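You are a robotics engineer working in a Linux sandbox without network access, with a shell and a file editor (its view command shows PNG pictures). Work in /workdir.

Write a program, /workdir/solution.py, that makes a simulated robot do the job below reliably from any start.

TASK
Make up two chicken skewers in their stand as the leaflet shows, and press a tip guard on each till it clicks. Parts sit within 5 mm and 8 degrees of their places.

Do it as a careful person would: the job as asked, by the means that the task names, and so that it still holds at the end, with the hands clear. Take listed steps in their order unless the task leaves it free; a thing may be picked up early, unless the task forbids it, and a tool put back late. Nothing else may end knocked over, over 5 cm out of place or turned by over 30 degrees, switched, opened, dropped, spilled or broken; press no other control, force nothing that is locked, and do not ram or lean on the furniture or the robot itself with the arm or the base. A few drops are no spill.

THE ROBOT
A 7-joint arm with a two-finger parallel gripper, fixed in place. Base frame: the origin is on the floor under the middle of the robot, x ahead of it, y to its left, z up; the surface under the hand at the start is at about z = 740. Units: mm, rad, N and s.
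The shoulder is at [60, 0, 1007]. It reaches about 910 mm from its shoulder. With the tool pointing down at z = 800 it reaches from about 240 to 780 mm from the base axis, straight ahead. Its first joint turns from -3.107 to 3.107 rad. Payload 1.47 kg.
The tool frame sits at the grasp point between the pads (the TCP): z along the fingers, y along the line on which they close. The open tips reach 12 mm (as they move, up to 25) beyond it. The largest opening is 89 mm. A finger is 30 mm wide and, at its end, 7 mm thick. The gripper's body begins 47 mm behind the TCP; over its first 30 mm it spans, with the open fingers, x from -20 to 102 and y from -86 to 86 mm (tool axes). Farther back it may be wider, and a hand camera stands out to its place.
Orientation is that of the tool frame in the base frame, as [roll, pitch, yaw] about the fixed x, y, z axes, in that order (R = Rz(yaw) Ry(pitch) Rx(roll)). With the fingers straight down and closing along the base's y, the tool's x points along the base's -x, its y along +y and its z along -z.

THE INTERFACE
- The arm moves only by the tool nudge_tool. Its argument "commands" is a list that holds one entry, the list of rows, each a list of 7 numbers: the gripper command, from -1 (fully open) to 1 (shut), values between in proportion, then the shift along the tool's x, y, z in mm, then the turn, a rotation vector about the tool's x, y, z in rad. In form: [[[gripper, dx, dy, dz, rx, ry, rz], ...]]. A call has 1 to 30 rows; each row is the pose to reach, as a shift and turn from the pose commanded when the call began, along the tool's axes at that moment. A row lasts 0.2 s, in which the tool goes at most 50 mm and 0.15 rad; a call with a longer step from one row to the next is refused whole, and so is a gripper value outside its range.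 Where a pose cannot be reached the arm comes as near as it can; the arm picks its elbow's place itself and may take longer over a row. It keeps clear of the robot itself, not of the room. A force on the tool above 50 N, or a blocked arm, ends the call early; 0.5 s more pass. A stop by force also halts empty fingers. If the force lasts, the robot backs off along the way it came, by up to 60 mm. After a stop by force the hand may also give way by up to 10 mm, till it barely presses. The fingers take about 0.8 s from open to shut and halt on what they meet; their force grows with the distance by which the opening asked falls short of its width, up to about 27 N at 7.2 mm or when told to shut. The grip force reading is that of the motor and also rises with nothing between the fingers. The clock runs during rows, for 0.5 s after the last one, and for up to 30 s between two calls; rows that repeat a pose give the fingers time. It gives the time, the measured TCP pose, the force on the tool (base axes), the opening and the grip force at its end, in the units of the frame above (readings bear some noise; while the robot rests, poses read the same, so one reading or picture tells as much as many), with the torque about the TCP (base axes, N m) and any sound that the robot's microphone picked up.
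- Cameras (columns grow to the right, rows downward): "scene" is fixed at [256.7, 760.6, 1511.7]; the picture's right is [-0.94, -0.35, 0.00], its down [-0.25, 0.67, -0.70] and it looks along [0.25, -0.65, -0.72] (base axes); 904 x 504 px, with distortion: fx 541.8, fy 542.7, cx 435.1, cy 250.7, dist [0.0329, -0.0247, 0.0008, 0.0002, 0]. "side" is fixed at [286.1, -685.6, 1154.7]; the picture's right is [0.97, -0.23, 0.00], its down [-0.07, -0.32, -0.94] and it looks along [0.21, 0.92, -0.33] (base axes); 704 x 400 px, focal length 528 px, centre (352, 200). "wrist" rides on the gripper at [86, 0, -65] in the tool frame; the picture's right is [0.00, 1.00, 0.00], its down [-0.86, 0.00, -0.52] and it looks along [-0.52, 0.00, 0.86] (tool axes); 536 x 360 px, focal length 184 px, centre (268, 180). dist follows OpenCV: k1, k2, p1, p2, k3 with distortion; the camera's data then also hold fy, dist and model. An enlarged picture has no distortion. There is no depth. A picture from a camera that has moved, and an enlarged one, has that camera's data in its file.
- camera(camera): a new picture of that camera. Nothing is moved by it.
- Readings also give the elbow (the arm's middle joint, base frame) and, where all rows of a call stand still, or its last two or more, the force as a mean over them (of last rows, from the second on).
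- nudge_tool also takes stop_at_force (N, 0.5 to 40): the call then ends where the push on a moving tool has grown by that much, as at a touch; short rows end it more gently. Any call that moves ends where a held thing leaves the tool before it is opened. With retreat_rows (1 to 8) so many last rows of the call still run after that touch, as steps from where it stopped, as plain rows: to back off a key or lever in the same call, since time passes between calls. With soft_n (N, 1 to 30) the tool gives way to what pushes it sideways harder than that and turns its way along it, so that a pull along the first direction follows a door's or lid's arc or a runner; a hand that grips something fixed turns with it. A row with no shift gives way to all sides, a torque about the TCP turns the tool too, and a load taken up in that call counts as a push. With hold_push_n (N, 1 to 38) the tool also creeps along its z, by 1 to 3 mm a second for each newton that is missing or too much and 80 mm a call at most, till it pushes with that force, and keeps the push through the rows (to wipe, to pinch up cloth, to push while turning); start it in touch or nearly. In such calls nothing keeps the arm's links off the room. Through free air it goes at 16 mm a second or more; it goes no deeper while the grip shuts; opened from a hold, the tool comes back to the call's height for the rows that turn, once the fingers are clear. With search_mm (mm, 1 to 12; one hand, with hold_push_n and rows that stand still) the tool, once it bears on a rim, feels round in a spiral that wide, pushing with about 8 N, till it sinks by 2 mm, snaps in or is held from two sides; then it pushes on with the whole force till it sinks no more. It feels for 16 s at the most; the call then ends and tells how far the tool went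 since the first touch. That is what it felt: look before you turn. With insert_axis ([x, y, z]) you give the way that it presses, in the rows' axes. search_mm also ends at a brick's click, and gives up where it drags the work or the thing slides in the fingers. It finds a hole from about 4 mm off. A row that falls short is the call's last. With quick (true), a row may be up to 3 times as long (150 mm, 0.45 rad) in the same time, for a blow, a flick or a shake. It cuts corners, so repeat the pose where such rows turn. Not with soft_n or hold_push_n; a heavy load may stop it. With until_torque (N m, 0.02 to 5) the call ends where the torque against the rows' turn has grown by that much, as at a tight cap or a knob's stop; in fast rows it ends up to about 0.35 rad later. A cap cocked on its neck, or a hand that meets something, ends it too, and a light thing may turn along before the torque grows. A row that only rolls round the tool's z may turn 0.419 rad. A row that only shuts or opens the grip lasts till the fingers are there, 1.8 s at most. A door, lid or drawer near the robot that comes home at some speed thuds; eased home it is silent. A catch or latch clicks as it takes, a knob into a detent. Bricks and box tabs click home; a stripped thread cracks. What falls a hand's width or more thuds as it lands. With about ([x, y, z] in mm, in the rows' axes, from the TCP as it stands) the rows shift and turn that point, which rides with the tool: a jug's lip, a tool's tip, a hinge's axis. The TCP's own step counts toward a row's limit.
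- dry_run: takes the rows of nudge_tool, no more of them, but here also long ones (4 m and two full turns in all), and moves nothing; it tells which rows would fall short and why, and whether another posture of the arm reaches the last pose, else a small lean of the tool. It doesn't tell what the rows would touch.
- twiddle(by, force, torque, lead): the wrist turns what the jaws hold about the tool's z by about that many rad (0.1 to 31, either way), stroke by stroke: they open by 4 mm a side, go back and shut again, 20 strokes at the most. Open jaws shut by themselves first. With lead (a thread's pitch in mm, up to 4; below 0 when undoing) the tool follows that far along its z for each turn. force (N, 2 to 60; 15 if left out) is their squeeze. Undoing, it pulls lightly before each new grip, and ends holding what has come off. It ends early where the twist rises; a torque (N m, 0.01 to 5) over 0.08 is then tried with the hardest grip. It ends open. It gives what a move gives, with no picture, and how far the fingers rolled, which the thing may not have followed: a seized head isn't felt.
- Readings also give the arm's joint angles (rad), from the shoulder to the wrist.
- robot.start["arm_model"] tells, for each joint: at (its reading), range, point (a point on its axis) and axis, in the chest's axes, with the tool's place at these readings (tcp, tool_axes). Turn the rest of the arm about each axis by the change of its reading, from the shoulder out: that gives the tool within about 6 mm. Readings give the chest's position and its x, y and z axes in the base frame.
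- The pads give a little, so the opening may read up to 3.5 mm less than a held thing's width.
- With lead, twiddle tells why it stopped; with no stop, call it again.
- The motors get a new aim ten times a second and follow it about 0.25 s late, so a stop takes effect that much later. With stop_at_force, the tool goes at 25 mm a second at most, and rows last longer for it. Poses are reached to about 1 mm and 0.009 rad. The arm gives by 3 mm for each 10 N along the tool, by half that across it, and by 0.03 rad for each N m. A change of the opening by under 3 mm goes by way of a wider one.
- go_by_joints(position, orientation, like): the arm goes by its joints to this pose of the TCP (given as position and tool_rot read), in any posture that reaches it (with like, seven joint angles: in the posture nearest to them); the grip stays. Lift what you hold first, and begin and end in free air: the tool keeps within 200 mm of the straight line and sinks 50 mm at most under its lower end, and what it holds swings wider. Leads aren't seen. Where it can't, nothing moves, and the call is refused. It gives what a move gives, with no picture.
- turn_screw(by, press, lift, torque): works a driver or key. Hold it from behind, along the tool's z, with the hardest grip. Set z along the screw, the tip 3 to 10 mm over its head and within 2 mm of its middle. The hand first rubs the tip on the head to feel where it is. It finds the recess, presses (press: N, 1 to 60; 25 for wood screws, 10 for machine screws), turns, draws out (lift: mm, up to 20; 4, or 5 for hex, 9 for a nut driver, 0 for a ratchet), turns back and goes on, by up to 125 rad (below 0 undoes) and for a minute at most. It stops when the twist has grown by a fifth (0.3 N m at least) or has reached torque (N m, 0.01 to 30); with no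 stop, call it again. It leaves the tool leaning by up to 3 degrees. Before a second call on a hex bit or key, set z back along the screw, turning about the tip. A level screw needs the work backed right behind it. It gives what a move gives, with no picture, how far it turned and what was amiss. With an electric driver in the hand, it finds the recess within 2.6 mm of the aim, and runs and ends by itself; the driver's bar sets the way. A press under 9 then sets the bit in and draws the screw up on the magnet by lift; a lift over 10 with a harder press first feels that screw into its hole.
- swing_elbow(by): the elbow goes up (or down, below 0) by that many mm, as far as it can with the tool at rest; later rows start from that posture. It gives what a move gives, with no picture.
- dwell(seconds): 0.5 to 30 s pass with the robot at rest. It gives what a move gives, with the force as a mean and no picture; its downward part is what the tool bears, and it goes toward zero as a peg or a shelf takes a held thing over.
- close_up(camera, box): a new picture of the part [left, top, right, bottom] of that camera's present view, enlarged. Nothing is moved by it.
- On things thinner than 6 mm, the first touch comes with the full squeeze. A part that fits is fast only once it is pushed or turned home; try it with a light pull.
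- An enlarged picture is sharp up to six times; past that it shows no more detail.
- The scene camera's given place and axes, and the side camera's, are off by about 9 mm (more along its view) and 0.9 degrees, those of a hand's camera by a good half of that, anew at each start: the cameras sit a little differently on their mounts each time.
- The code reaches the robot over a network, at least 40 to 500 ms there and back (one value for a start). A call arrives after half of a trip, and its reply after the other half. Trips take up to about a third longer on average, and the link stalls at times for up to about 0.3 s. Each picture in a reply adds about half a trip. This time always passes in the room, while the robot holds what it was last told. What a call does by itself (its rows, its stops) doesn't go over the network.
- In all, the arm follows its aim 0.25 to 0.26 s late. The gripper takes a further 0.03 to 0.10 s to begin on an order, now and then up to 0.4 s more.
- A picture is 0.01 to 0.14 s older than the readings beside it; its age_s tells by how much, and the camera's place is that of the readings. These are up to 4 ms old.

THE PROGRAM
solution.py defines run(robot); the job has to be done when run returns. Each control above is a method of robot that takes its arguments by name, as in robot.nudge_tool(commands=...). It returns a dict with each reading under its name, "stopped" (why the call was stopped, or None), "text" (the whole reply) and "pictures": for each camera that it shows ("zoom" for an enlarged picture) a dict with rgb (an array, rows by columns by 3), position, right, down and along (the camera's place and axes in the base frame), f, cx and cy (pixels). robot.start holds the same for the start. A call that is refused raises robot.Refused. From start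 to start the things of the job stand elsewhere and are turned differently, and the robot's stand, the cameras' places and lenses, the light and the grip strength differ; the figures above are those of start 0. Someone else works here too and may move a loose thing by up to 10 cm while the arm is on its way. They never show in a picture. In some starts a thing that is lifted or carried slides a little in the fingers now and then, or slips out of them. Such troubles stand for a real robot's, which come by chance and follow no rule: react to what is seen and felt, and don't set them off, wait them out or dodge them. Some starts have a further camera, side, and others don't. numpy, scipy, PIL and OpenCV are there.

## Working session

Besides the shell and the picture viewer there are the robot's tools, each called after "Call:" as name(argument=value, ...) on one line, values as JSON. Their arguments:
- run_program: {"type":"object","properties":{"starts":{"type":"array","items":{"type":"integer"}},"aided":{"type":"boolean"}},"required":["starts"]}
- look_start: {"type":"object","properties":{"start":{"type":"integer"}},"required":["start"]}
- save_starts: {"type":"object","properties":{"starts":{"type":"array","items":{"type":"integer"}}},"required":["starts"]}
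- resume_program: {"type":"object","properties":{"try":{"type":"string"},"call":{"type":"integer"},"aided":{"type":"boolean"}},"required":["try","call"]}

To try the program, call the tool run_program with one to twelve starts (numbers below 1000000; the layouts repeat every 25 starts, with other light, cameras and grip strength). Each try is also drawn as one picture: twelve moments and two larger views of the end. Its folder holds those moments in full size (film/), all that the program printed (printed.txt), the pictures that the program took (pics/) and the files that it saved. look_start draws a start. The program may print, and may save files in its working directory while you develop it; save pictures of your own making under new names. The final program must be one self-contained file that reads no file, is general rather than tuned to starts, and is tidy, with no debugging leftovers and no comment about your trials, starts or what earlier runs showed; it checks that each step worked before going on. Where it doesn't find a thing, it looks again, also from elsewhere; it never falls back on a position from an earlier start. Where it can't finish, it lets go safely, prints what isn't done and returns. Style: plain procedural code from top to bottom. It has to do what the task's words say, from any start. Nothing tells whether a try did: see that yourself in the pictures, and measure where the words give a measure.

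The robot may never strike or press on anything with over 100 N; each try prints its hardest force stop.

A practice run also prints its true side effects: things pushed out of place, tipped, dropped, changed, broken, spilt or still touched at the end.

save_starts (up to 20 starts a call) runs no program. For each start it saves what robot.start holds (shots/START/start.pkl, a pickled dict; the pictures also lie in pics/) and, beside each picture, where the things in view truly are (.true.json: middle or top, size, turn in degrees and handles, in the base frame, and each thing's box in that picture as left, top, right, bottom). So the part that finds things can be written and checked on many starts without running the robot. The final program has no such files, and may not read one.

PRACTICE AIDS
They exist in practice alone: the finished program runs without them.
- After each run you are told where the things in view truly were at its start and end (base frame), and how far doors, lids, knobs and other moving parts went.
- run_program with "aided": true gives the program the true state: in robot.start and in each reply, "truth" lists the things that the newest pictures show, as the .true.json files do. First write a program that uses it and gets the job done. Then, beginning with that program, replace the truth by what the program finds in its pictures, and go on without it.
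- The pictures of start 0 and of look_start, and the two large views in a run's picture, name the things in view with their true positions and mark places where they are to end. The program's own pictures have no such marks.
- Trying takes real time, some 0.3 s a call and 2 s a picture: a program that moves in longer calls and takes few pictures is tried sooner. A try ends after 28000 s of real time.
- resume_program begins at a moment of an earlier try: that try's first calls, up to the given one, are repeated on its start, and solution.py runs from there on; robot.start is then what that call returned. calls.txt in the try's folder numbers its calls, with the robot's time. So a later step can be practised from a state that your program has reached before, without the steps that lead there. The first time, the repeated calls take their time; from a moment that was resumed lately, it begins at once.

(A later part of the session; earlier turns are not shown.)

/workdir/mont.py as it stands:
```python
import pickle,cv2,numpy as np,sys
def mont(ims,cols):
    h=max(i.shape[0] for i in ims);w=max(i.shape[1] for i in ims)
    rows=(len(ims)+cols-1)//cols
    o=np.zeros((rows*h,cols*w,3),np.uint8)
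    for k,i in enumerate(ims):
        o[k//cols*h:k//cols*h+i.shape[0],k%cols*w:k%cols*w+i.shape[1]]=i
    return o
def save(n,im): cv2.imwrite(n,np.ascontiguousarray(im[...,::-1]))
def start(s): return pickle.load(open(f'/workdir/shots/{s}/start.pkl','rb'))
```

View /workdir/v/a.png

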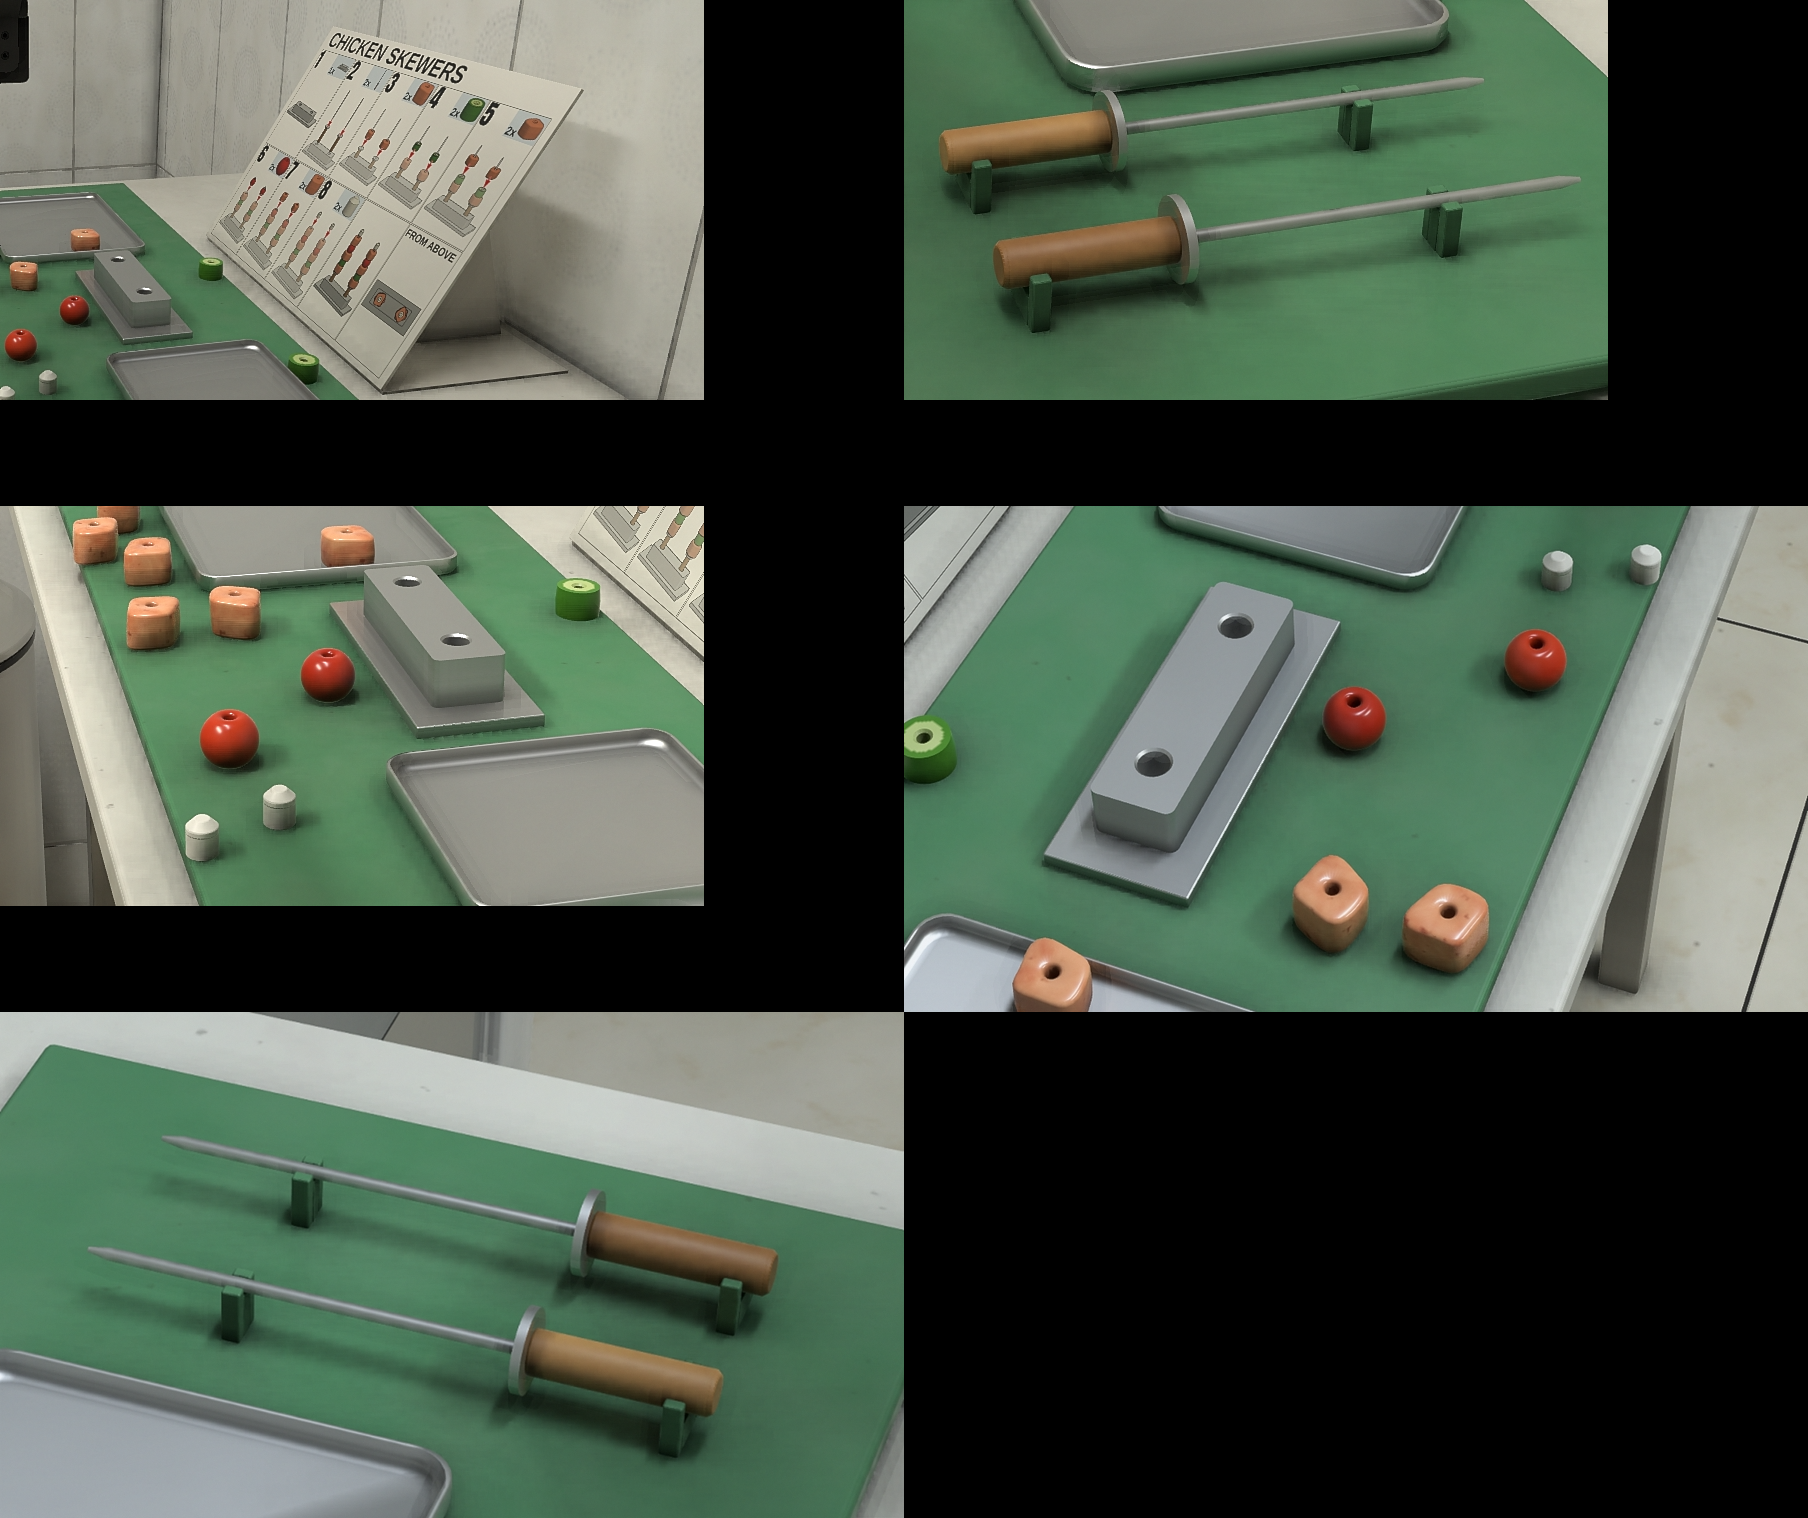

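View /workdir/v/b.png

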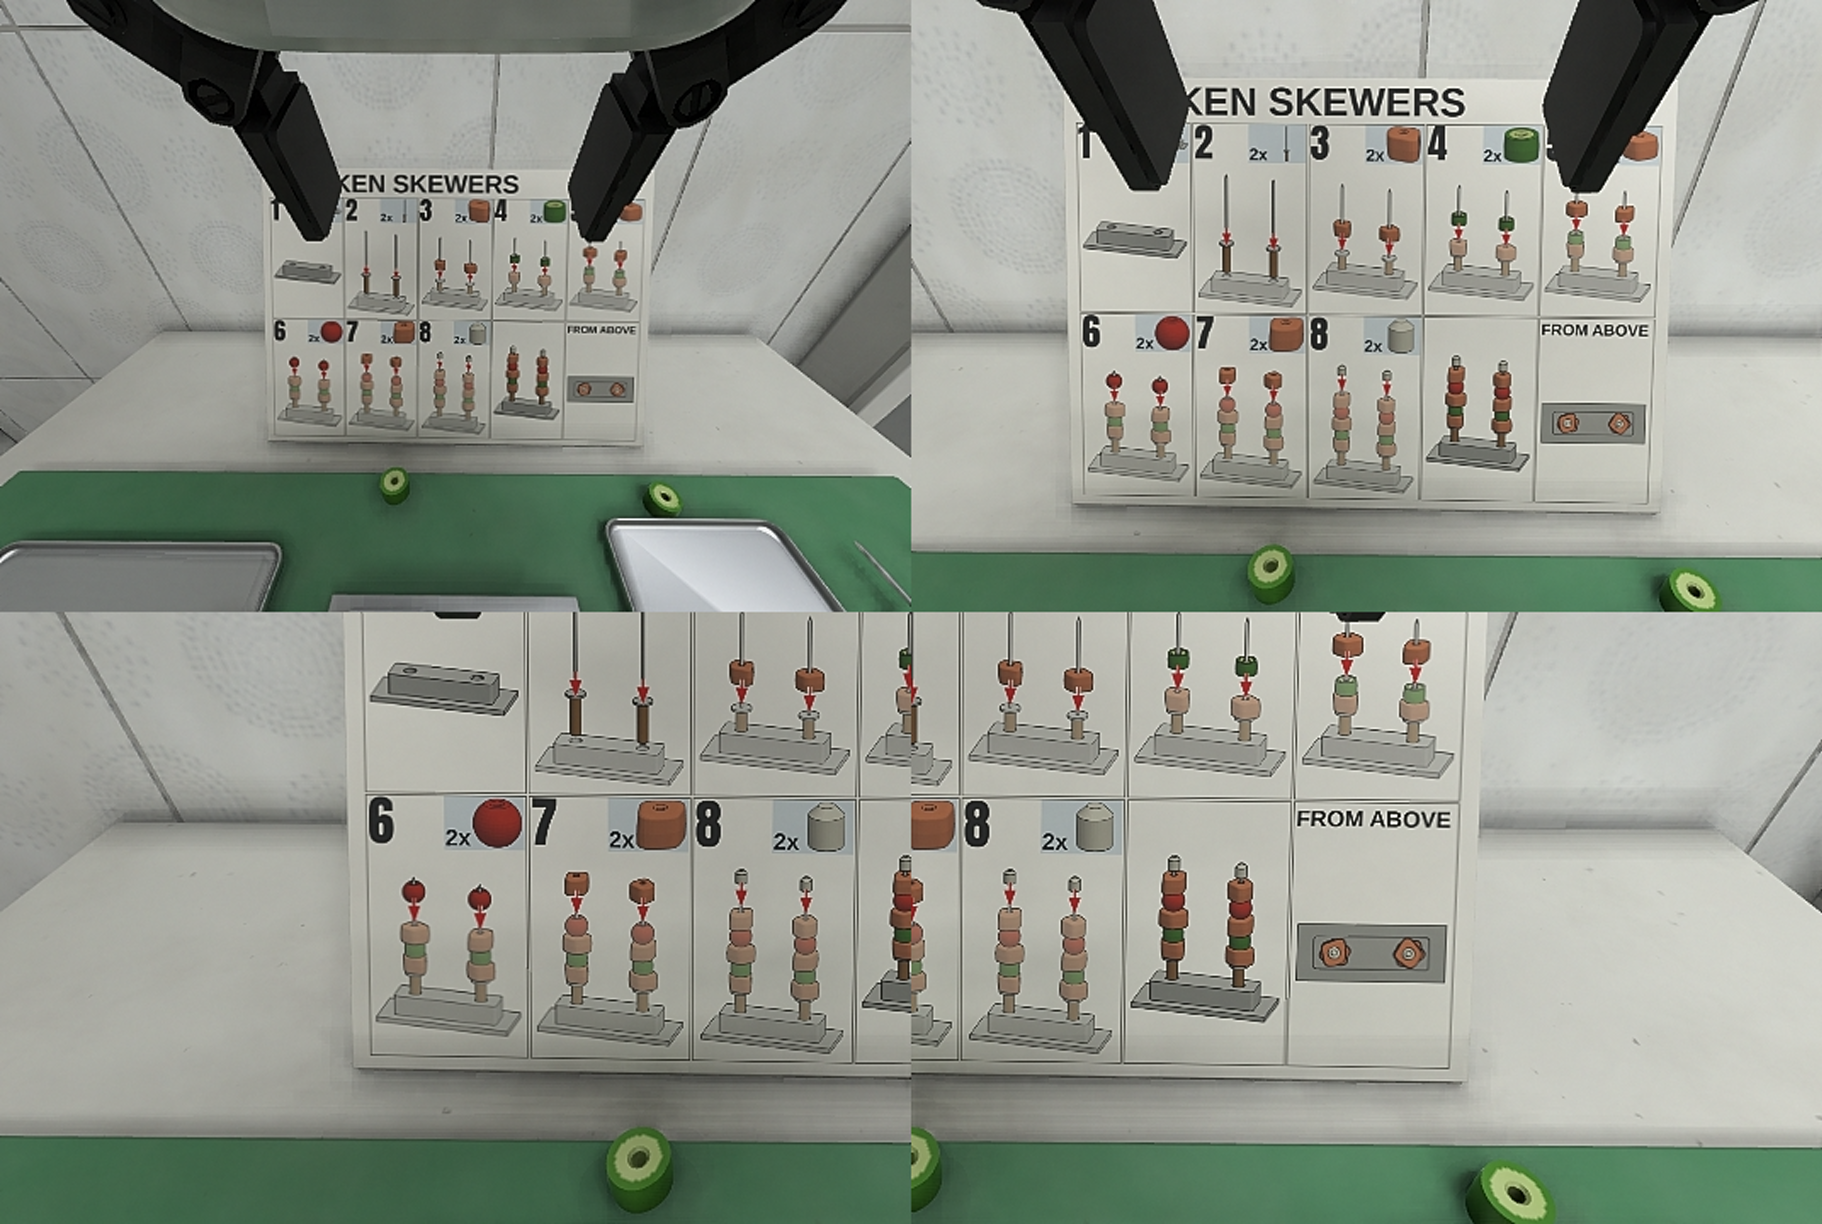

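```bash
cd /workdir && cat > lib0.py <<'E'
import numpy as np, cv2, pickle
from scipy.spatial.transform import Rotation as Ro
np.set_printoptions(precision=3,suppress=True,linewidth=200)
S={}
def note(r):
    if 'position' in r:
        S['p']=np.array(r['position'],float); S['R']=Ro.from_euler('xyz',r['tool_rot']).as_matrix(); S['r']=r
    return r
def brief(tag=''):
    r=S['r']; print(tag,'t',r['clock'],r['position'],r['tool_rot'],'F',r['wrist_force'],'T',r['torque'],'gap',r['finger_gap'],r['grasp_force'],'stop',r['stopped'],{k:v for k,v in r.items() if k not in ('stopped', 'text', 'clock', 'position', 'tool_rot', 'wrist_force', 'torque', 'finger_gap', 'grasp_force', 'elbow', "joints allow a turn about the tool's z of", 'chest position', 'chest axes', 'truth', 'pictures','arm_model')})
def init(robot,g=-1):
    S['robot']=robot; note(robot.start); S['g']=g
def ori(az,tilt=0):
    "az: heading of tool x (deg); tilt>0: camera side lower"
    return Ro.from_euler('z',az,degrees=True).as_matrix()@Ro.from_euler('y',tilt,degrees=True).as_matrix()@np.diag([1.,-1,-1])
def gval(mm): return float(np.clip(1-2*mm/88.6,-1,1))
def move(p,R=None,step=30,hold=0,**kw):
    R=S['R'] if R is None else R
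    d=S['R'].T@(np.array(p,float)-S['p']); w=Ro.from_matrix(S['R'].T@R).as_rotvec()
    n=int(max(1,np.ceil(np.linalg.norm(d)/step),np.ceil(np.linalg.norm(w)/.12))); n=min(n,30-hold)
    rows=[[S['g'],*map(float,d*k/n),*map(float,w*k/n)] for k in range(1,n+1)]
    rows+=[rows[-1]]*hold
    return note(S['robot'].nudge_tool(commands=[rows],**kw))
def fine(p,R,n=2):
    for i in range(n): move(p,R)
def grip(mm):
    S['g']=gval(mm); return note(S['robot'].nudge_tool(commands=[[[S['g'],0,0,0,0,0,0]]*2]))
def go(p,R,like=None):
    kw={} if like is None else dict(like=list(map(float,like)))
    return note(S['robot'].go_by_joints(position=list(map(float,p)),orientation=list(map(float,Ro.from_matrix(R).as_euler('xyz'))),**kw))
def cam(name):
    c=S['robot'].start['pictures'].get(name) or S.get(name)
    if c is None or (name=='wrist' and 'mount' not in S):
        c=S[name]=S['robot'].camera(camera=name)['pictures'][name]
        if name=='wrist': S['mount']=(S['R'].T@(c['position']-S['p']),S['R'].T@np.array([c['right'],c['down'],c['along']]).T)
    if name=='wrist':
        t,M=S['mount']; M=S['R']@M
        c=dict(c,position=S['p']+S['R']@t,right=M[:,0],down=M[:,1],along=M[:,2])
    return c
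def proj(c,P):
    d=np.array(P,float)-c['position']; z=d@c['along']
    return np.array([c['cx']+c['f']*(d@c['right'])/z,c['cy']+c['f']*(d@c['down'])/z])
def zoom(name,P,k,tag=None):
    c=cam(name); u=proj(c,P); h,w=c['rgb'].shape[:2]
    a=np.array([w,h])/k/2; u=np.clip(u,a,np.array([w,h])-a)
    r=S['robot'].close_up(camera=name,box=[float(x) for x in (*(u-a),*(u+a))])
    z=r['pictures']['zoom']; z['p']=S['p']; z['R']=S['R']; z['truth']=r.get('truth'); z['gap']=S['r']['finger_gap']
    if tag: pickle.dump(z,open(tag+'.pkl','wb'))
    return z
def things(name,t=None):
    t=t or S['robot'].camera(camera='scene')['truth']
    return [x for x in t if name in x['name']]
E
cat > e1.py <<'E'
def run(robot):
    init(robot); cam('wrist')
    T=robot.start['truth']
    go([560,0,960],ori(-13),[0,0,0,1.5,0,1.5,0]); brief()
    zoom('side',S['p']+[30,0,80],2.2,'g_side'); 
    for g in (88.6,29,4):
        grip(g); brief(); zoom('side',S['p']+[0,0,10],6,'g_side%d'%g)
    go([560,0,960],ori(68),[0,0,0,1.5,0,1.5,-1]); brief()
    for g in (4,15,29,45,60,88.6):
        grip(g); brief(); zoom('side',S['p']+[0,0,40],3.5,'g_front%d'%g)
    for i,t in enumerate(T):
        if 'cube' in t['name'] or i in (2,4,12,15):
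            c=np.array(t['centre']); R=ori(0,-31)
            go(c+[0,0,210]-R@[86,0,-65],R,[0,0,0,1.5,0,1.5,0])
            zoom('wrist',c,6 if i<15 else 3,'top%d'%i); print(i,t)
    R=ori(180,30)
    go([700,190,960],R,[0.134, 0.147, 0.239, 1.812, -0.269, 0.778, -2.627]); brief()
    for j,(x,z) in enumerate([(858,905),(780,800)]):
        for i in range(5):
            move([640+60*(1-j),190+160-80*i,z+90],R)
            zoom('wrist',[x,190+160-80*i,z],2.8,'leaf%d'%(5*j+i))
    zoom('wrist',[x,190+160-80*i,z-5],6,'leafa')
E
cat lib0.py e1.py > solution.py
```

```text
(no output)
```

Call:
run_program(starts=[0], aided=true)

```text
start 0: the program ran to its end; ended at 75 s after 64 calls; force stops 0; side effects: none; picture: runs/004_start0/film.png
truly, at the start (base frame, mm): steel skewer middle [541.0, -130.0, 771.0], turned -90.0 degrees; chicken cube middle [564.0, 347.0, 770.0], turned -4.0 degrees; green pepper ring middle [670.0, 3.0, 763.0], turned 124.0 degrees; chicken cube middle [424.0, 258.0, 766.0], turned 75.0 degrees; cherry tomato middle [504.0, 162.0, 766.0], turned 161.0 degrees; chicken cube middle [438.0, 361.0, 766.0], turned -101.0 degrees; steel skewer middle [541.0, -190.0, 771.0], turned -90.0 degrees; chicken cube middle [474.0, 264.0, 766.0], turned -25.0 degrees; green pepper ring middle [682.0, 246.0, 763.0], turned 70.0 degrees; chicken cube middle [433.0, 463.0, 766.0], turned 85.0 degrees; cherry tomato middle [437.0, 97.0, 766.0], turned 51.0 degrees; chicken cube middle [410.0, 408.0, 766.0], turned 85.0 degrees; tip guard middle [407.0, 10.0, 763.0], turned -17.0 degrees; tip guard middle [447.0, 30.0, 763.0], turned -78.0 degrees; steel vegetable tray middle [580.0, -10.0, 760.0], turned -90.0 degrees;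 skewer stand middle [570.0, 190.0, 771.0], turned -90.0 degrees
truly, at the end (base frame, mm): steel skewer middle [541.0, -130.0, 771.0], turned -90.0 degrees; chicken cube middle [564.0, 347.0, 770.0], turned -4.0 degrees; green pepper ring middle [670.0, 3.0, 763.0], turned 124.0 degrees; chicken cube middle [424.0, 258.0, 766.0], turned 75.0 degrees; cherry tomato middle [504.0, 162.0, 766.0], turned 161.0 degrees; chicken cube middle [438.0, 361.0, 766.0], turned -101.0 degrees; steel skewer middle [541.0, -190.0, 771.0], turned -90.0 degrees; chicken cube middle [474.0, 264.0, 766.0], turned -25.0 degrees; green pepper ring middle [682.0, 246.0, 763.0], turned 70.0 degrees; chicken cube middle [433.0, 463.0, 766.0], turned 85.0 degrees; cherry tomato middle [437.0, 97.0, 766.0], turned 51.0 degrees; chicken cube middle [410.0, 408.0, 766.0], turned 85.0 degrees; tip guard middle [407.0, 10.0, 763.0], turned -17.0 degrees; tip guard middle [447.0, 30.0, 763.0], turned -78.0 degrees; steel vegetable tray middle [580.0, -10.0, 760.0], turned -90.0 degrees; skewer stand middle [570.0, 190.0, 771.0], turned -90.0 degrees
 1.096, -1.18]}
 t 16.1 [560.3, -0.1, 960.1] [3.138, 0.0, 1.185] F [0.0, 0.6, 0.1] T [-0.01, 0.0, 0.02] gap 29.3 0.1 stop None {'mean force': [0.04, 0.12, -0.17], 'joint angles': [-0.042, 0.105, 0.044, 1.936, -0.007, 1.096, -1.18]}
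 t 17.6 [560.3, -0.1, 960.1] [3.138, 0.0, 1.185] F [0.2, 0.4, -0.3] T [0.03, -0.01, -0.02] gap 45.2 0.1 stop None {'mean force': [0.09, 0.0, -0.15], 'joint angles': [-0.042, 0.105, 0.044, 1.936, -0.007, 1.096, -1.18]}
 t 19.1 [560.3, -0.1, 960.1] [3.138, 0.0, 1.185] F [-0.5, 0.2, 0.3] T [0.0, 0.04, -0.01] gap 60.2 0.0 stop None {'mean force': [0.19, -0.25, -0.04], 'joint angles': [-0.042, 0.105, 0.044, 1.936, -0.007, 1.096, -1.18]}
 t 20.8 [560.3, -0.1, 960.1] [3.138, 0.0, 1.185] F [0.3, -0.1, 0.4] T [0.01, 0.01, 0.02] gap 89.0 0.3 stop None {'mean force': [-0.09, 0.03, 0.15], 'joint angles': [-0.042, 0.105, 0.044, 1.936, -0.007, 1.096, -1.18]}
1 {'name': 'chicken cube', 'centre': [564.0, 347.0, 770.0], 'size': [29.0, 29.0, 24.0], 'yaw': -4.0, 'tilt': 0, 'foot_top_z': [758.0, 782.0]}
2 {'name': 'green pepper ring', 'centre': [670.0, 3.0, 763.0], 'size': [26.0, 26.0, 18.0], 'yaw': 124.0, 'tilt': 0, 'foot_top_z': [754.0, 772.0]}
3 {'name': 'chicken cube', 'centre': [424.0, 258.0, 766.0], 'size': [29.0, 29.0, 24.0], 'yaw': 75.0, 'tilt': 0, 'foot_top_z': [754.0, 778.0]}
4 {'name': 'cherry tomato', 'centre': [504.0, 162.0, 766.0], 'size': [30.0, 28.0, 25.0], 'yaw': 161.0, 'tilt': 0, 'foot_top_z': [754.0, 779.0]}
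5 {'name': 'chicken cube', 'centre': [438.0, 361.0, 766.0], 'size': [29.0, 29.0, 24.0], 'yaw': -101.0, 'tilt': 0, 'foot_top_z': [754.0, 778.0]}
7 {'name': 'chicken cube', 'centre': [474.0, 264.0, 766.0], 'size': [29.0, 29.0, 24.0], 'yaw': -25.0, 'tilt': 0, 'foot_top_z': [754.0, 778.0]}
9 {'name': 'chicken cube', 'centre': [433.0, 463.0, 766.0], 'size': [29.0, 29.0, 24.0], 'yaw': 85.0, 'tilt': 0, 'foot_top_z': [754.0, 778.0]}
11 {'name': 'chicken cube', 'centre': [410.0, 408.0, 766.0], 'size': [29.0, 29.0, 24.0], 'yaw': 85.0, 'tilt': 0, 'foot_top_z': [754.0, 778.0]}
12 {'name': 'tip guard', 'centre': [407.0, 10.0, 763.0], 'size': [15.0, 15.0, 18.0], 'yaw': -17.0, 'tilt': 0, 'foot_top_z': [754.0, 772.0]}
15 {'name': 'skewer stand', 'centre': [570.0, 190.0, 771.0], 'size': [180.0, 70.0, 34.0], 'yaw': -90.0, 'tilt': 0, 'foot_top_z': [754.0, 788.0]}
 t 55.2 [699.7, 189.9, 960.5] [-3.14, 0.525, -3.14] F [0.3, 0.2, 0.5] T [0.02, -0.03, 0.01] gap 89.0 0.0 stop None {'joint angles': [0.082, 0.38, 0.264, 1.765, -0.487, 0.552, -2.484]}
```

```bash
cd /workdir && cat >> mont.py <<'E'
import glob,os
def last(k=1): return sorted(glob.glob('/workdir/runs/*'))[-k]
def P(n,d=None):
    d=d or last()
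    f=glob.glob(d+'/**/'+n+'.pkl',recursive=True)[0]
    return pickle.load(open(f,'rb'))
def lab(im,t):
    im=np.ascontiguousarray(im).copy(); cv2.putText(im,str(t),(4,16),0,.55,(255,255,0),1,cv2.LINE_AA); return im
E
ls runs/004_start0; python3 -c "
from mont import *
save('v/a.png',mont([lab(P('top%d'%i)['rgb'][:,88:448] if i<15 else P('top%d'%i)['rgb'][:,88:448],i) for i in (1,3,5,7,9,11,2,4,12,15)],5))
save('v/b.png',mont([P('leaf%s'%i)['rgb'][::-1,::-1][:,100:436] for i in list(range(10))+['a']],6))
save('v/c.png',mont([P(n)['rgb'][:,120:584] for n in ['g_side','g_side88','g_side29','g_side4','g_front4','g_front29','g_front45','g_front88']],4))
"
```

```text
calls.txt
film
film.png
g_front15.pkl
g_front29.pkl
g_front4.pkl
g_front45.pkl
g_front60.pkl
g_front88.pkl
g_side.pkl
g_side29.pkl
g_side4.pkl
g_side88.pkl
leaf0.pkl
leaf1.pkl
leaf2.pkl
leaf3.pkl
leaf4.pkl
leaf5.pkl
leaf6.pkl
leaf7.pkl
leaf8.pkl
leaf9.pkl
leafa.pkl
pics
printed.txt
solution.py
top1.pkl
top11.pkl
top12.pkl
top15.pkl
top2.pkl
top3.pkl
top4.pkl
top5.pkl
top7.pkl
top9.pkl
```

View /workdir/v/a.png

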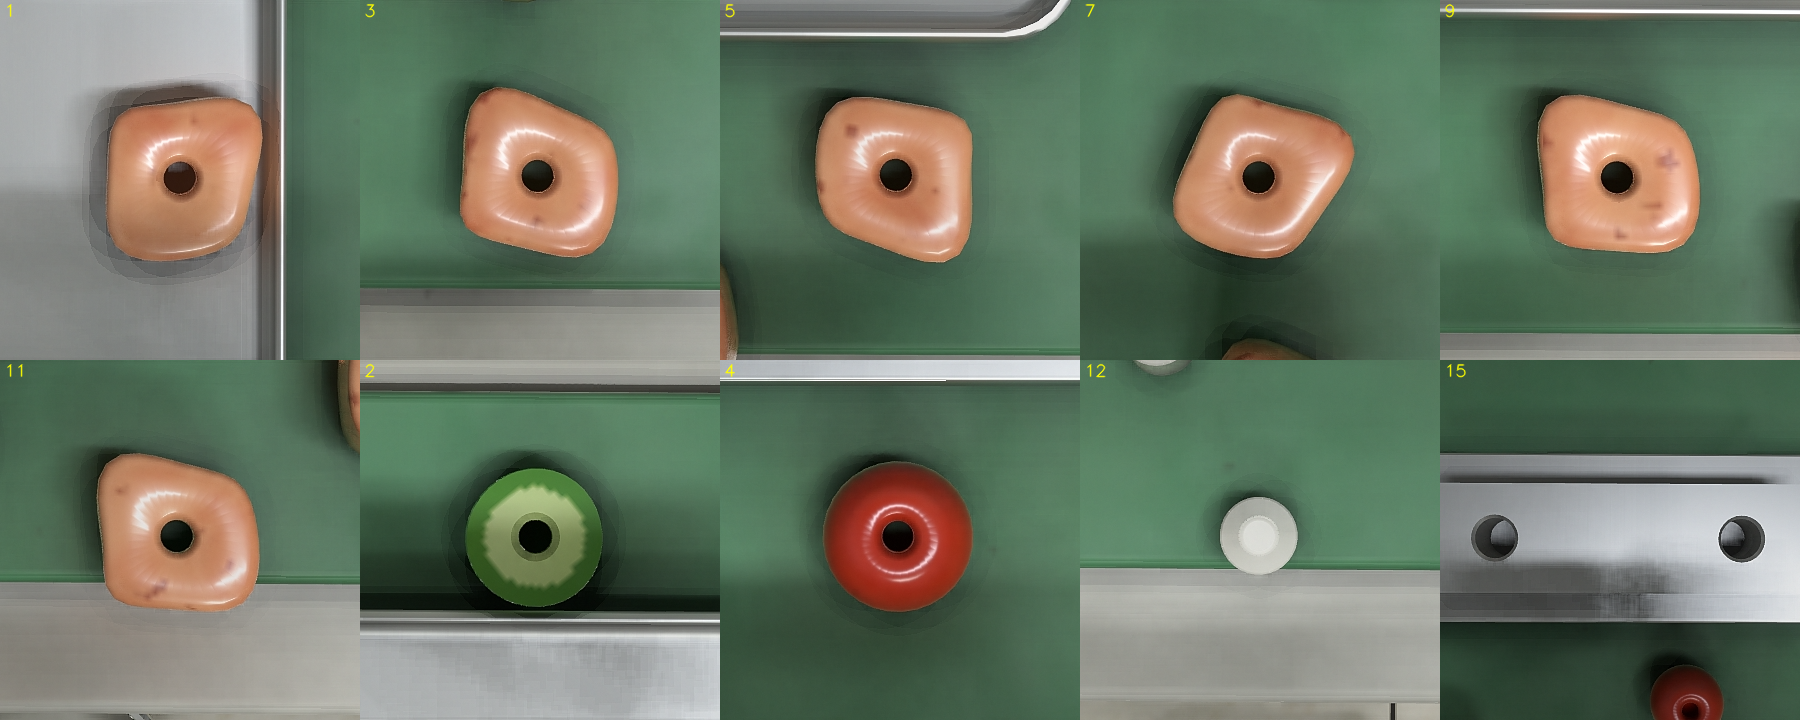

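View /workdir/v/b.png

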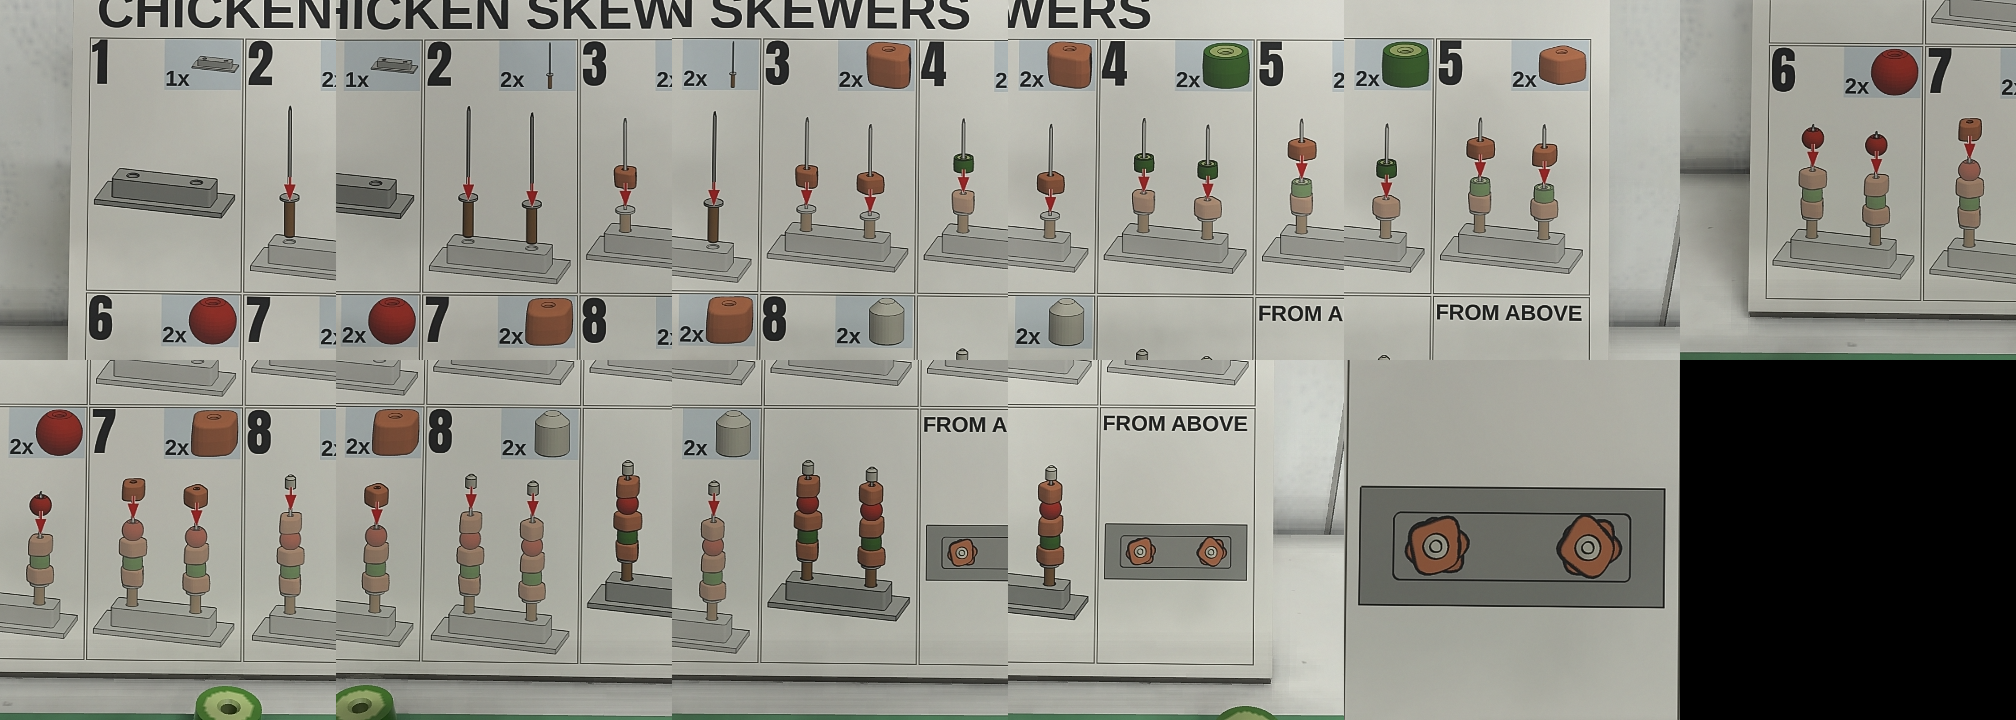

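View /workdir/v/c.png

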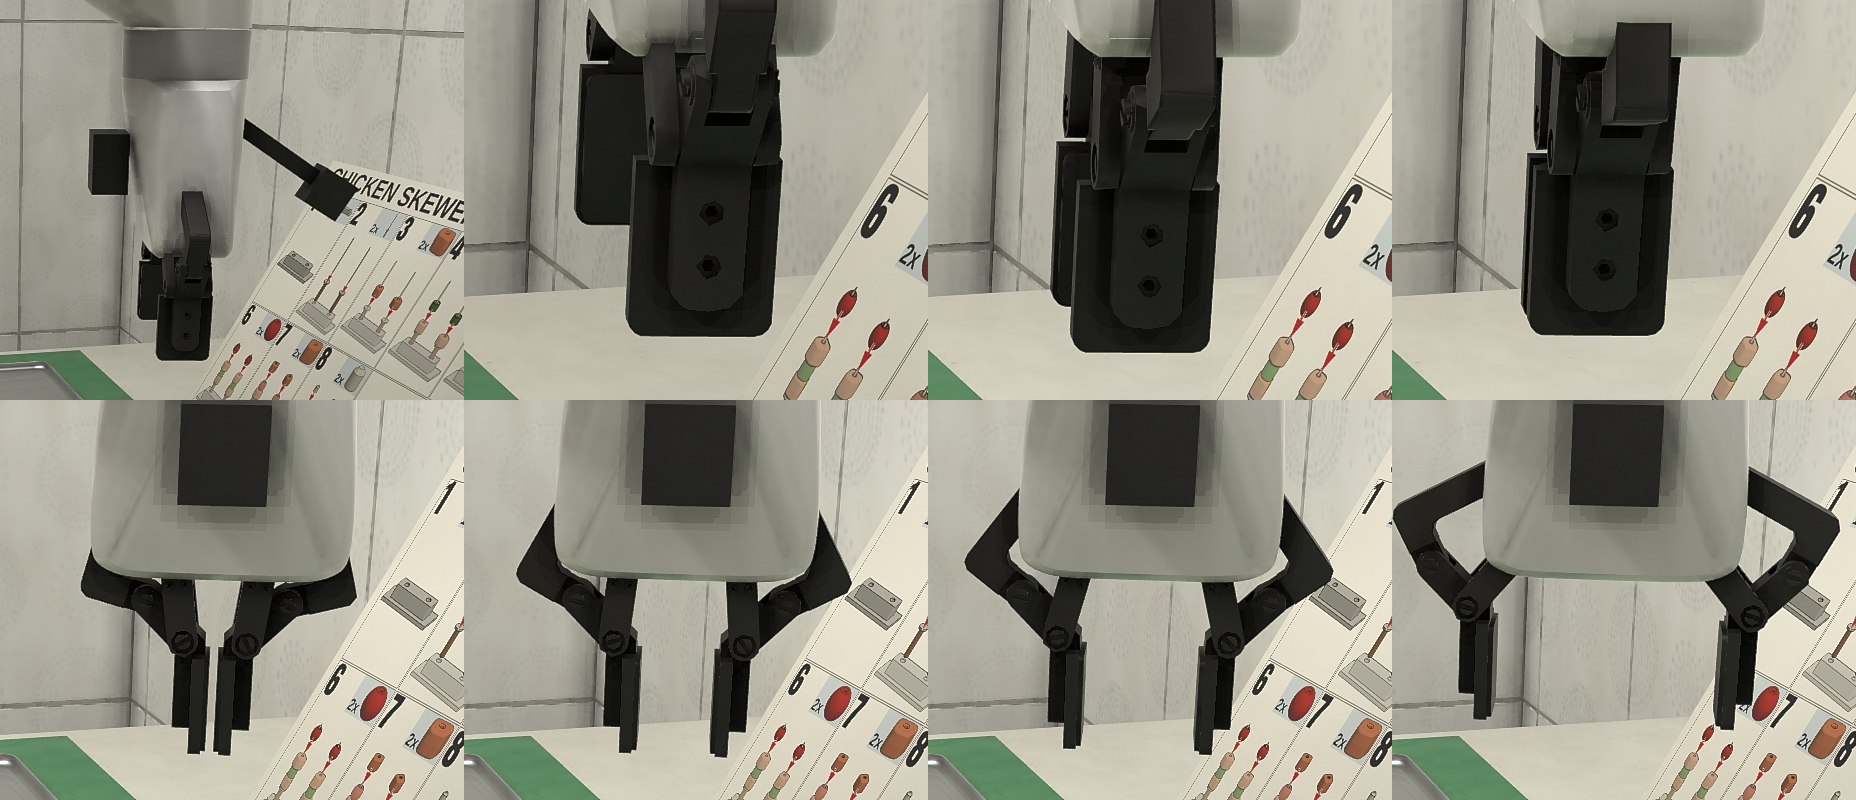

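```bash
cd /workdir && cat > ik0.py <<'E'
from scipy.optimize import least_squares
def arm_init(st):
    m=st['arm_model']; S['arm']={k:np.array(v,float) for k,v in m.items()}; S['chest']=np.array(st['chest position'])
def fk(q):
    a=S['arm']; R=np.eye(3); t=S['chest'].copy(); pts=[]; axs=[]
    Rs=Ro.from_rotvec(a['axis']*(q-a['at'])[:,None]).as_matrix()
    for i in range(7):
        pts.append(R@a['point'][i]+t); axs.append(R@a['axis'][i])
        t=t+R@(a['point'][i]-Rs[i]@a['point'][i]); R=R@Rs[i]
    return R@a['tcp']+t,R@a['tool_axes'].T,np.array(pts),np.array(axs)
def ik(p,R,q0,margin=.15):
    a=S['arm']; lo=a['range'][:,0]+margin; hi=a['range'][:,1]-margin
    q=np.clip(q0,lo,hi); 
    for it in range(80):
        pp,RR,pts,axs=fk(q)
        e=np.r_[(p-pp)/300,Ro.from_matrix(R@RR.T).as_rotvec()]
        J=np.r_[np.cross(axs,pp-pts).T/300,axs.T]
        pull=(q0-q)*(.2 if it<50 else 0)
        free=np.ones(7,bool)
        for _ in range(2):
            Jf=J*free; dq=pull*free; dq=dq+Jf.T@np.linalg.solve(Jf@Jf.T+1e-3*np.eye(6),e-Jf@dq)
            free=free&~(((q<=lo)&(dq<0))|((q>=hi)&(dq>0)))
        q=np.clip(q+dq*min(1,.4/max(np.abs(dq).max(),1e-9)),lo,hi)
    return q,np.linalg.norm(e)
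def best_ik(p,R):
    p=np.array(p,float); out=[]
    for j7 in (-2.5,0,2.5):
        q,e=ik(p,R,np.array([np.arctan2(p[1],p[0]-60),0,0,1.6,0,1.0,j7]))
        if e<2e-3: out.append((abs(q[2])+.3*abs(q[4]),q))
    return min(out,key=lambda x:x[0])[1] if out else None
def goto(p,R):
    q=best_ik(p,R); return go(p,R,q)
E
cat lib0.py ik0.py > dev0.py; python3 -c "
from dev0 import *
from mont import *
import json
seen=set()
for s in range(25):
    st=start(s); arm_init(st)
    T=json.load(open(f'shots/{s}/pics/000_scene.true.json'))['things']
    sk=[t for t in T if t['name']=='steel skewer']
    yaw=sk[0]['yaw']+90; B=Ro.from_euler('z',yaw,degrees=True).as_matrix()
    m=np.mean([t['centre'] for t in sk],0); stand=m+B@[29,350,0]
    if tuple(m) in seen: continue
    seen.add(tuple(m)); print(s,stand,yaw)
    for t in sk:
        R=ori(180+yaw,-25); p=np.array(t['centre'])+B@[9,0,0]-R@[0,0,16.5]
        print('   pick',best_ik(p,R),best_ik(p+[0,0,100],R))
    for y in (45,):
      for da in (-30,0,30):
        h=stand+B@[0,y,0]; az=np.degrees(np.arctan2(h[1],h[0]-60))
        R=ori(180+az+da,65); p=np.r_[h[:2],865]-R@[0,0,16.5]
        q=best_ik(p,R)
        print('   put',da,q,None if q is None else fk(q)[2][5])
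"

```

```text
0 [570. 190. 771.] 0.0
   pick [-0.094  0.714 -0.157  1.54   0.004  1.319  2.904] [-0.107  0.584 -0.143  1.45  -0.023  1.537  2.904]
   pick [-0.245  0.763 -0.087  1.45  -0.075  1.347  2.853] [-0.251  0.641 -0.079  1.356 -0.088  1.562  2.837]
   put -30 [ 0.595  0.221  0.035  2.349 -2.094  0.767 -0.548] [ 355.943  215.042 1034.999]
   put 0 [ 0.052  0.525  0.423  2.565  0.091 -1.053  2.904] [317.395 138.227 909.342]
   put 30 [ 0.269  0.221 -0.034  2.35   2.094  0.767  0.548] [ 415.676   85.285 1034.97 ]
1 [268.519 537.493 771.   ] 45.0
   pick [ 0.865  0.764 -0.296  1.479  0.13   1.357  2.904] [ 0.88   0.642 -0.329  1.386  0.105  1.572  2.904]
   pick [ 0.622  0.784 -0.102  1.413 -0.034  1.371  2.904] [ 0.609  0.665 -0.084  1.315 -0.054  1.587  2.899]
   put -30 [ 1.449  0.307 -0.003  2.226 -2.081  0.732 -0.582] [ 109.527  394.842 1033.794]
   put 0 [ 1.601  0.566 -0.38   2.445 -0.095 -0.98  -2.904] [173.75  306.308 909.349]
   put 30 [1.091 0.307 0.003 2.226 2.082 0.732 0.582] [ 242.725  353.5   1033.806]
2 [470. 290. 771.] 0.0
   pick [ 0.483  0.45  -0.576  2.075  0.217  1.136  2.904] [ 0.772  0.321 -0.904  1.995  0.185  1.388  2.904]
   pick [ 0.129  0.422 -0.33   2.051  0.053  1.119  2.904] [ 0.273  0.257 -0.488  1.971  0.025  1.369  2.904]
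   put -30 [ 0.837  0.142  0.068  2.459 -2.096  0.794 -0.52 ] [ 268.042  263.909 1036.036]
   put 0 [ 1.111  0.495 -0.462  2.67  -0.087 -1.122 -2.904] [272.359 150.433 909.363]
   put 30 [ 0.533  0.142 -0.068  2.459  2.096  0.794  0.52 ] [ 359.989  151.283 1036.004]
3 [304.019 501.993 771.   ] 45.0
   pick [ 0.662  0.778 -0.135  1.426 -0.006  1.367  2.904] [ 0.643  0.657 -0.111  1.329 -0.035  1.583  2.904]
   pick [ 0.535  0.834 -0.089  1.326 -0.07   1.4    2.844] [ 0.532  0.722 -0.084  1.222 -0.081  1.614  2.827]
   put -30 [ 1.361  0.253  0.02   2.303 -2.091  0.754 -0.561] [ 131.395  370.991 1034.624]
   put 0 [ 1.554  0.54  -0.406  2.52  -0.092 -1.025 -2.904] [189.091 276.455 909.327]
   put 30 [ 1.024  0.253 -0.02   2.303  2.091  0.754  0.561] [ 262.827  318.774 1034.646]
4 [470. 190. 771.] 0.0
   pick [-0.116  0.428 -0.156  2.017 -0.054  1.123  2.904] [-0.133  0.258 -0.134  1.937 -0.081  1.372  2.904]
   pick [-0.316  0.475 -0.062  1.938 -0.14   1.142  2.85 ] [-0.342  0.313 -0.027  1.859 -0.147  1.382  2.83 ]
   put -30 [ 0.665 -0.007  0.122  2.647 -2.076  0.826 -0.482] [ 259.83   200.404 1037.324]
   put 0 [ 2.543 -0.987 -1.924  2.818  0.263 -1.356  2.205] [216.057 160.092 935.44 ]
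   put 30 [ 0.376 -0.007 -0.122  2.647  2.076  0.826  0.482] [ 333.934   71.134 1037.329]
5 [620. 240. 771.] 0.0
   pick [ 0.09   0.886 -0.327  1.272  0.178  1.452  2.904] [ 0.094  0.78  -0.355  1.162  0.157  1.666  2.904]
   pick [-0.129  0.905 -0.134  1.201  0.007  1.465  2.904] [-0.15   0.805 -0.106  1.082 -0.024  1.682  2.904]
   put -30 [ 0.668  0.387 -0.041  2.107 -2.059  0.694 -0.619] [ 405.459  252.209 1032.283]
   put 0 [ 0.183  0.608  0.342  2.33   0.099 -0.913  2.904] [371.403 178.475 909.271]
   put 30 [0.274 0.387 0.041 2.107 2.059 0.694 0.619] [ 467.225  130.842 1032.269]
6 [470.  90. 771.] 0.0
   pick [-0.385  0.519 -0.062  1.867 -0.166  1.16   2.794] [-0.408  0.363 -0.031  1.788 -0.172  1.393  2.768]
   pick [-0.481  0.599 -0.065  1.736 -0.197  1.193  2.709] [-0.496  0.453 -0.039  1.657 -0.202  1.416  2.677]
   put -30 [ 0.458 -0.125  0.171  2.778 -2.039  0.835 -0.467] [ 257.462  144.393 1037.727]
   put 0 [ 2.304 -0.982 -1.931  2.944  0.23  -1.448  2.229] [205.917 111.267 934.2  ]
   put 30 [ 0.177 -0.125 -0.172  2.778  2.037  0.835  0.467] [ 304.609    1.177 1037.72 ]
9 [470. 240. 771.] 0.0
   pick [ 0.189  0.423 -0.373  2.058  0.079  1.12   2.904] [ 0.369  0.263 -0.57   1.978  0.051  1.37   2.904]
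   pick [-0.176  0.433 -0.112  2.005 -0.081  1.127  2.904] [-0.233  0.264 -0.047  1.925 -0.107  1.375  2.904]
   put -30 [ 0.751  0.064  0.099  2.561 -2.09   0.813 -0.498] [ 263.363  231.179 1036.761]
   put 0 [ 0.139  0.473  0.498  2.767  0.082 -1.189  2.904] [238.227 145.68  909.351]
   put 30 [ 0.463  0.064 -0.099  2.56   2.089  0.814  0.498] [ 347.635  110.041 1036.789]
11 [339.519 466.493 771.   ] 45.0
   pick [ 0.551  0.823 -0.09   1.345 -0.065  1.393  2.857] [ 0.547  0.71  -0.084  1.243 -0.076  1.607  2.841]
   pick [ 0.458  0.906 -0.09   1.2   -0.094  1.443  2.775] [ 0.456  0.806 -0.088  1.084 -0.104  1.657  2.751]
   put -30 [ 1.271  0.21   0.039  2.366 -2.096  0.772 -0.543] [ 153.487  348.874 1035.282]
   put 0 [ 0.723  0.522  0.428  2.58   0.09  -1.064  2.904] [171.56  264.616 909.307]
   put 30 [ 0.948  0.21  -0.039  2.366  2.095  0.772  0.543] [ 281.631  285.15  1035.275]
18 [ 643.493 -233.519  771.   ] -45.0
   pick [-0.678  0.967 -0.367  1.137  0.227  1.517  2.904] [-0.68   0.875 -0.399  1.009  0.211  1.735  2.904]
   pick [-0.89   0.985 -0.165  1.061  0.042  1.53   2.904] [-0.911  0.902 -0.141  0.916  0.011  1.754  2.904]
   put -30 [-0.108  0.436 -0.065  2.032 -2.04   0.669 -0.644] [ 499.265  -73.485 1031.32 ]
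   put 0 [-0.58   0.636  0.321  2.258  0.101 -0.872  2.904] [ 424.459 -100.715  909.369]
   put 30 [-0.525  0.436  0.065  2.032  2.04   0.669  0.644] [ 457.513 -200.79  1031.303]
22 [520. 240. 771.] 0.0
   pick [ 0.146  0.557 -0.333  1.838  0.106  1.208  2.904] [ 0.223  0.411 -0.428  1.757  0.079  1.439  2.904]
   pick [-0.151  0.568 -0.119  1.785 -0.05   1.215  2.904] [-0.179  0.419 -0.084  1.702 -0.077  1.445  2.904]
   put -30 [ 0.711  0.171  0.056  2.42  -2.096  0.785 -0.53 ] [ 310.341  240.13  1035.58 ]
   put 0 [ 0.965  0.505 -0.448  2.633 -0.088 -1.096 -2.904] [300.037 127.728 909.35 ]
   put 30 [ 0.399  0.171 -0.056  2.42   2.097  0.785  0.529] [ 386.457  117.258 1035.583]
23 [420. 240. 771.] 0.0
   pick [ 0.272  0.297 -0.461  2.258  0.053  1.047  2.904] [ 0.822  0.138 -1.028  2.175  0.023  1.322  2.904]
   pick [-0.214  0.306 -0.101  2.203 -0.117  1.053  2.904] [-0.317  0.117  0.012  2.122 -0.133  1.324  2.896]
   put -30 [ 0.836 -0.045  0.114  2.691 -2.066  0.832 -0.476] [ 217.319  219.999 1037.549]
   put 0 [ 2.679 -0.983 -1.925  2.861  0.253 -1.385  2.215] [180.117 172.613 934.923]
   put 30 [ 0.503 -0.045 -0.114  2.691  2.066  0.832  0.476] [ 310.167  102.658 1037.534]
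24 [470. 140. 771.] 0.0
   pick [-0.297  0.464 -0.062  1.953 -0.133  1.14   2.864] [-0.324  0.301 -0.027  1.874 -0.141  1.381  2.846]
   pick [-0.402  0.529 -0.062  1.849 -0.172  1.164  2.78 ] [-0.424  0.375 -0.031  1.771 -0.178  1.396  2.753]
   put -30 [ 0.606 -0.071  0.109  2.721 -2.058  0.836 -0.473] [ 257.47   171.405 1037.426]
   put 0 [-1.577 -0.981  1.926  2.89  -0.245 -1.405 -2.221] [259.548  23.791 934.467]
   put 30 [ 0.242 -0.071 -0.108  2.721  2.058  0.836  0.474] [ 319.278   34.601 1037.475]
```

```bash
cd /workdir && cat > e2.py <<'E'
def tr(name):
    for t in things(name): print('    ',t['name'],t['centre'],t['yaw'],t['tilt'],t['foot_top_z'])
def run(robot):
    init(robot); cam('wrist'); arm_init(robot.start)
    for k,(y,hy) in enumerate(((-130,235),(-190,145))):
        R=ori(180,-25); p=np.array([550,y,771])-R@[0,0,16.5]
        goto(p+[0,0,200],R); grip(30); fine(p+[0,0,80],R); brief('above')
        zoom('wrist',[510,y,771],1.5,'sk_above%d'%k)
        fine(p,R); brief('down')
        grip(0); brief('grip')
        zoom('wrist',[490,y,771],2,'sk_grip%d'%k)
        move(p+[0,0,40],R,step=10); brief('lift')
        move(p+[0,0,280],R); brief('lift'); tr('steel skewer')
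        az=np.degrees(np.arctan2(hy,510))
        R=ori(180+az+30,65); p=np.array([570,hy,788+105])-R@[0,0,16.5]
        goto(p+[0,0,150],R); brief('turned')
        fine(p+[0,0,10],R); brief('over'); tr('steel skewer')
        zoom('wrist',[570,hy,788+50],2,'sk_over%d'%k)
        zoom('scene',[570,hy,788+30],6,'sk_overs%d'%k)
        move(p+[0,0,-40],R,step=4,stop_at_force=5); brief('in'); tr('steel skewer')
        grip(25); brief('open'); tr('steel skewer')
        move(S['p']-60*R[:,2]); move(S['p']+[0,0,180]); tr('skewer')
    zoom('side',[570,190,860],2.5,'both')
E
cat dev0.py e2.py > solution.py
```

```text
(no output)
```

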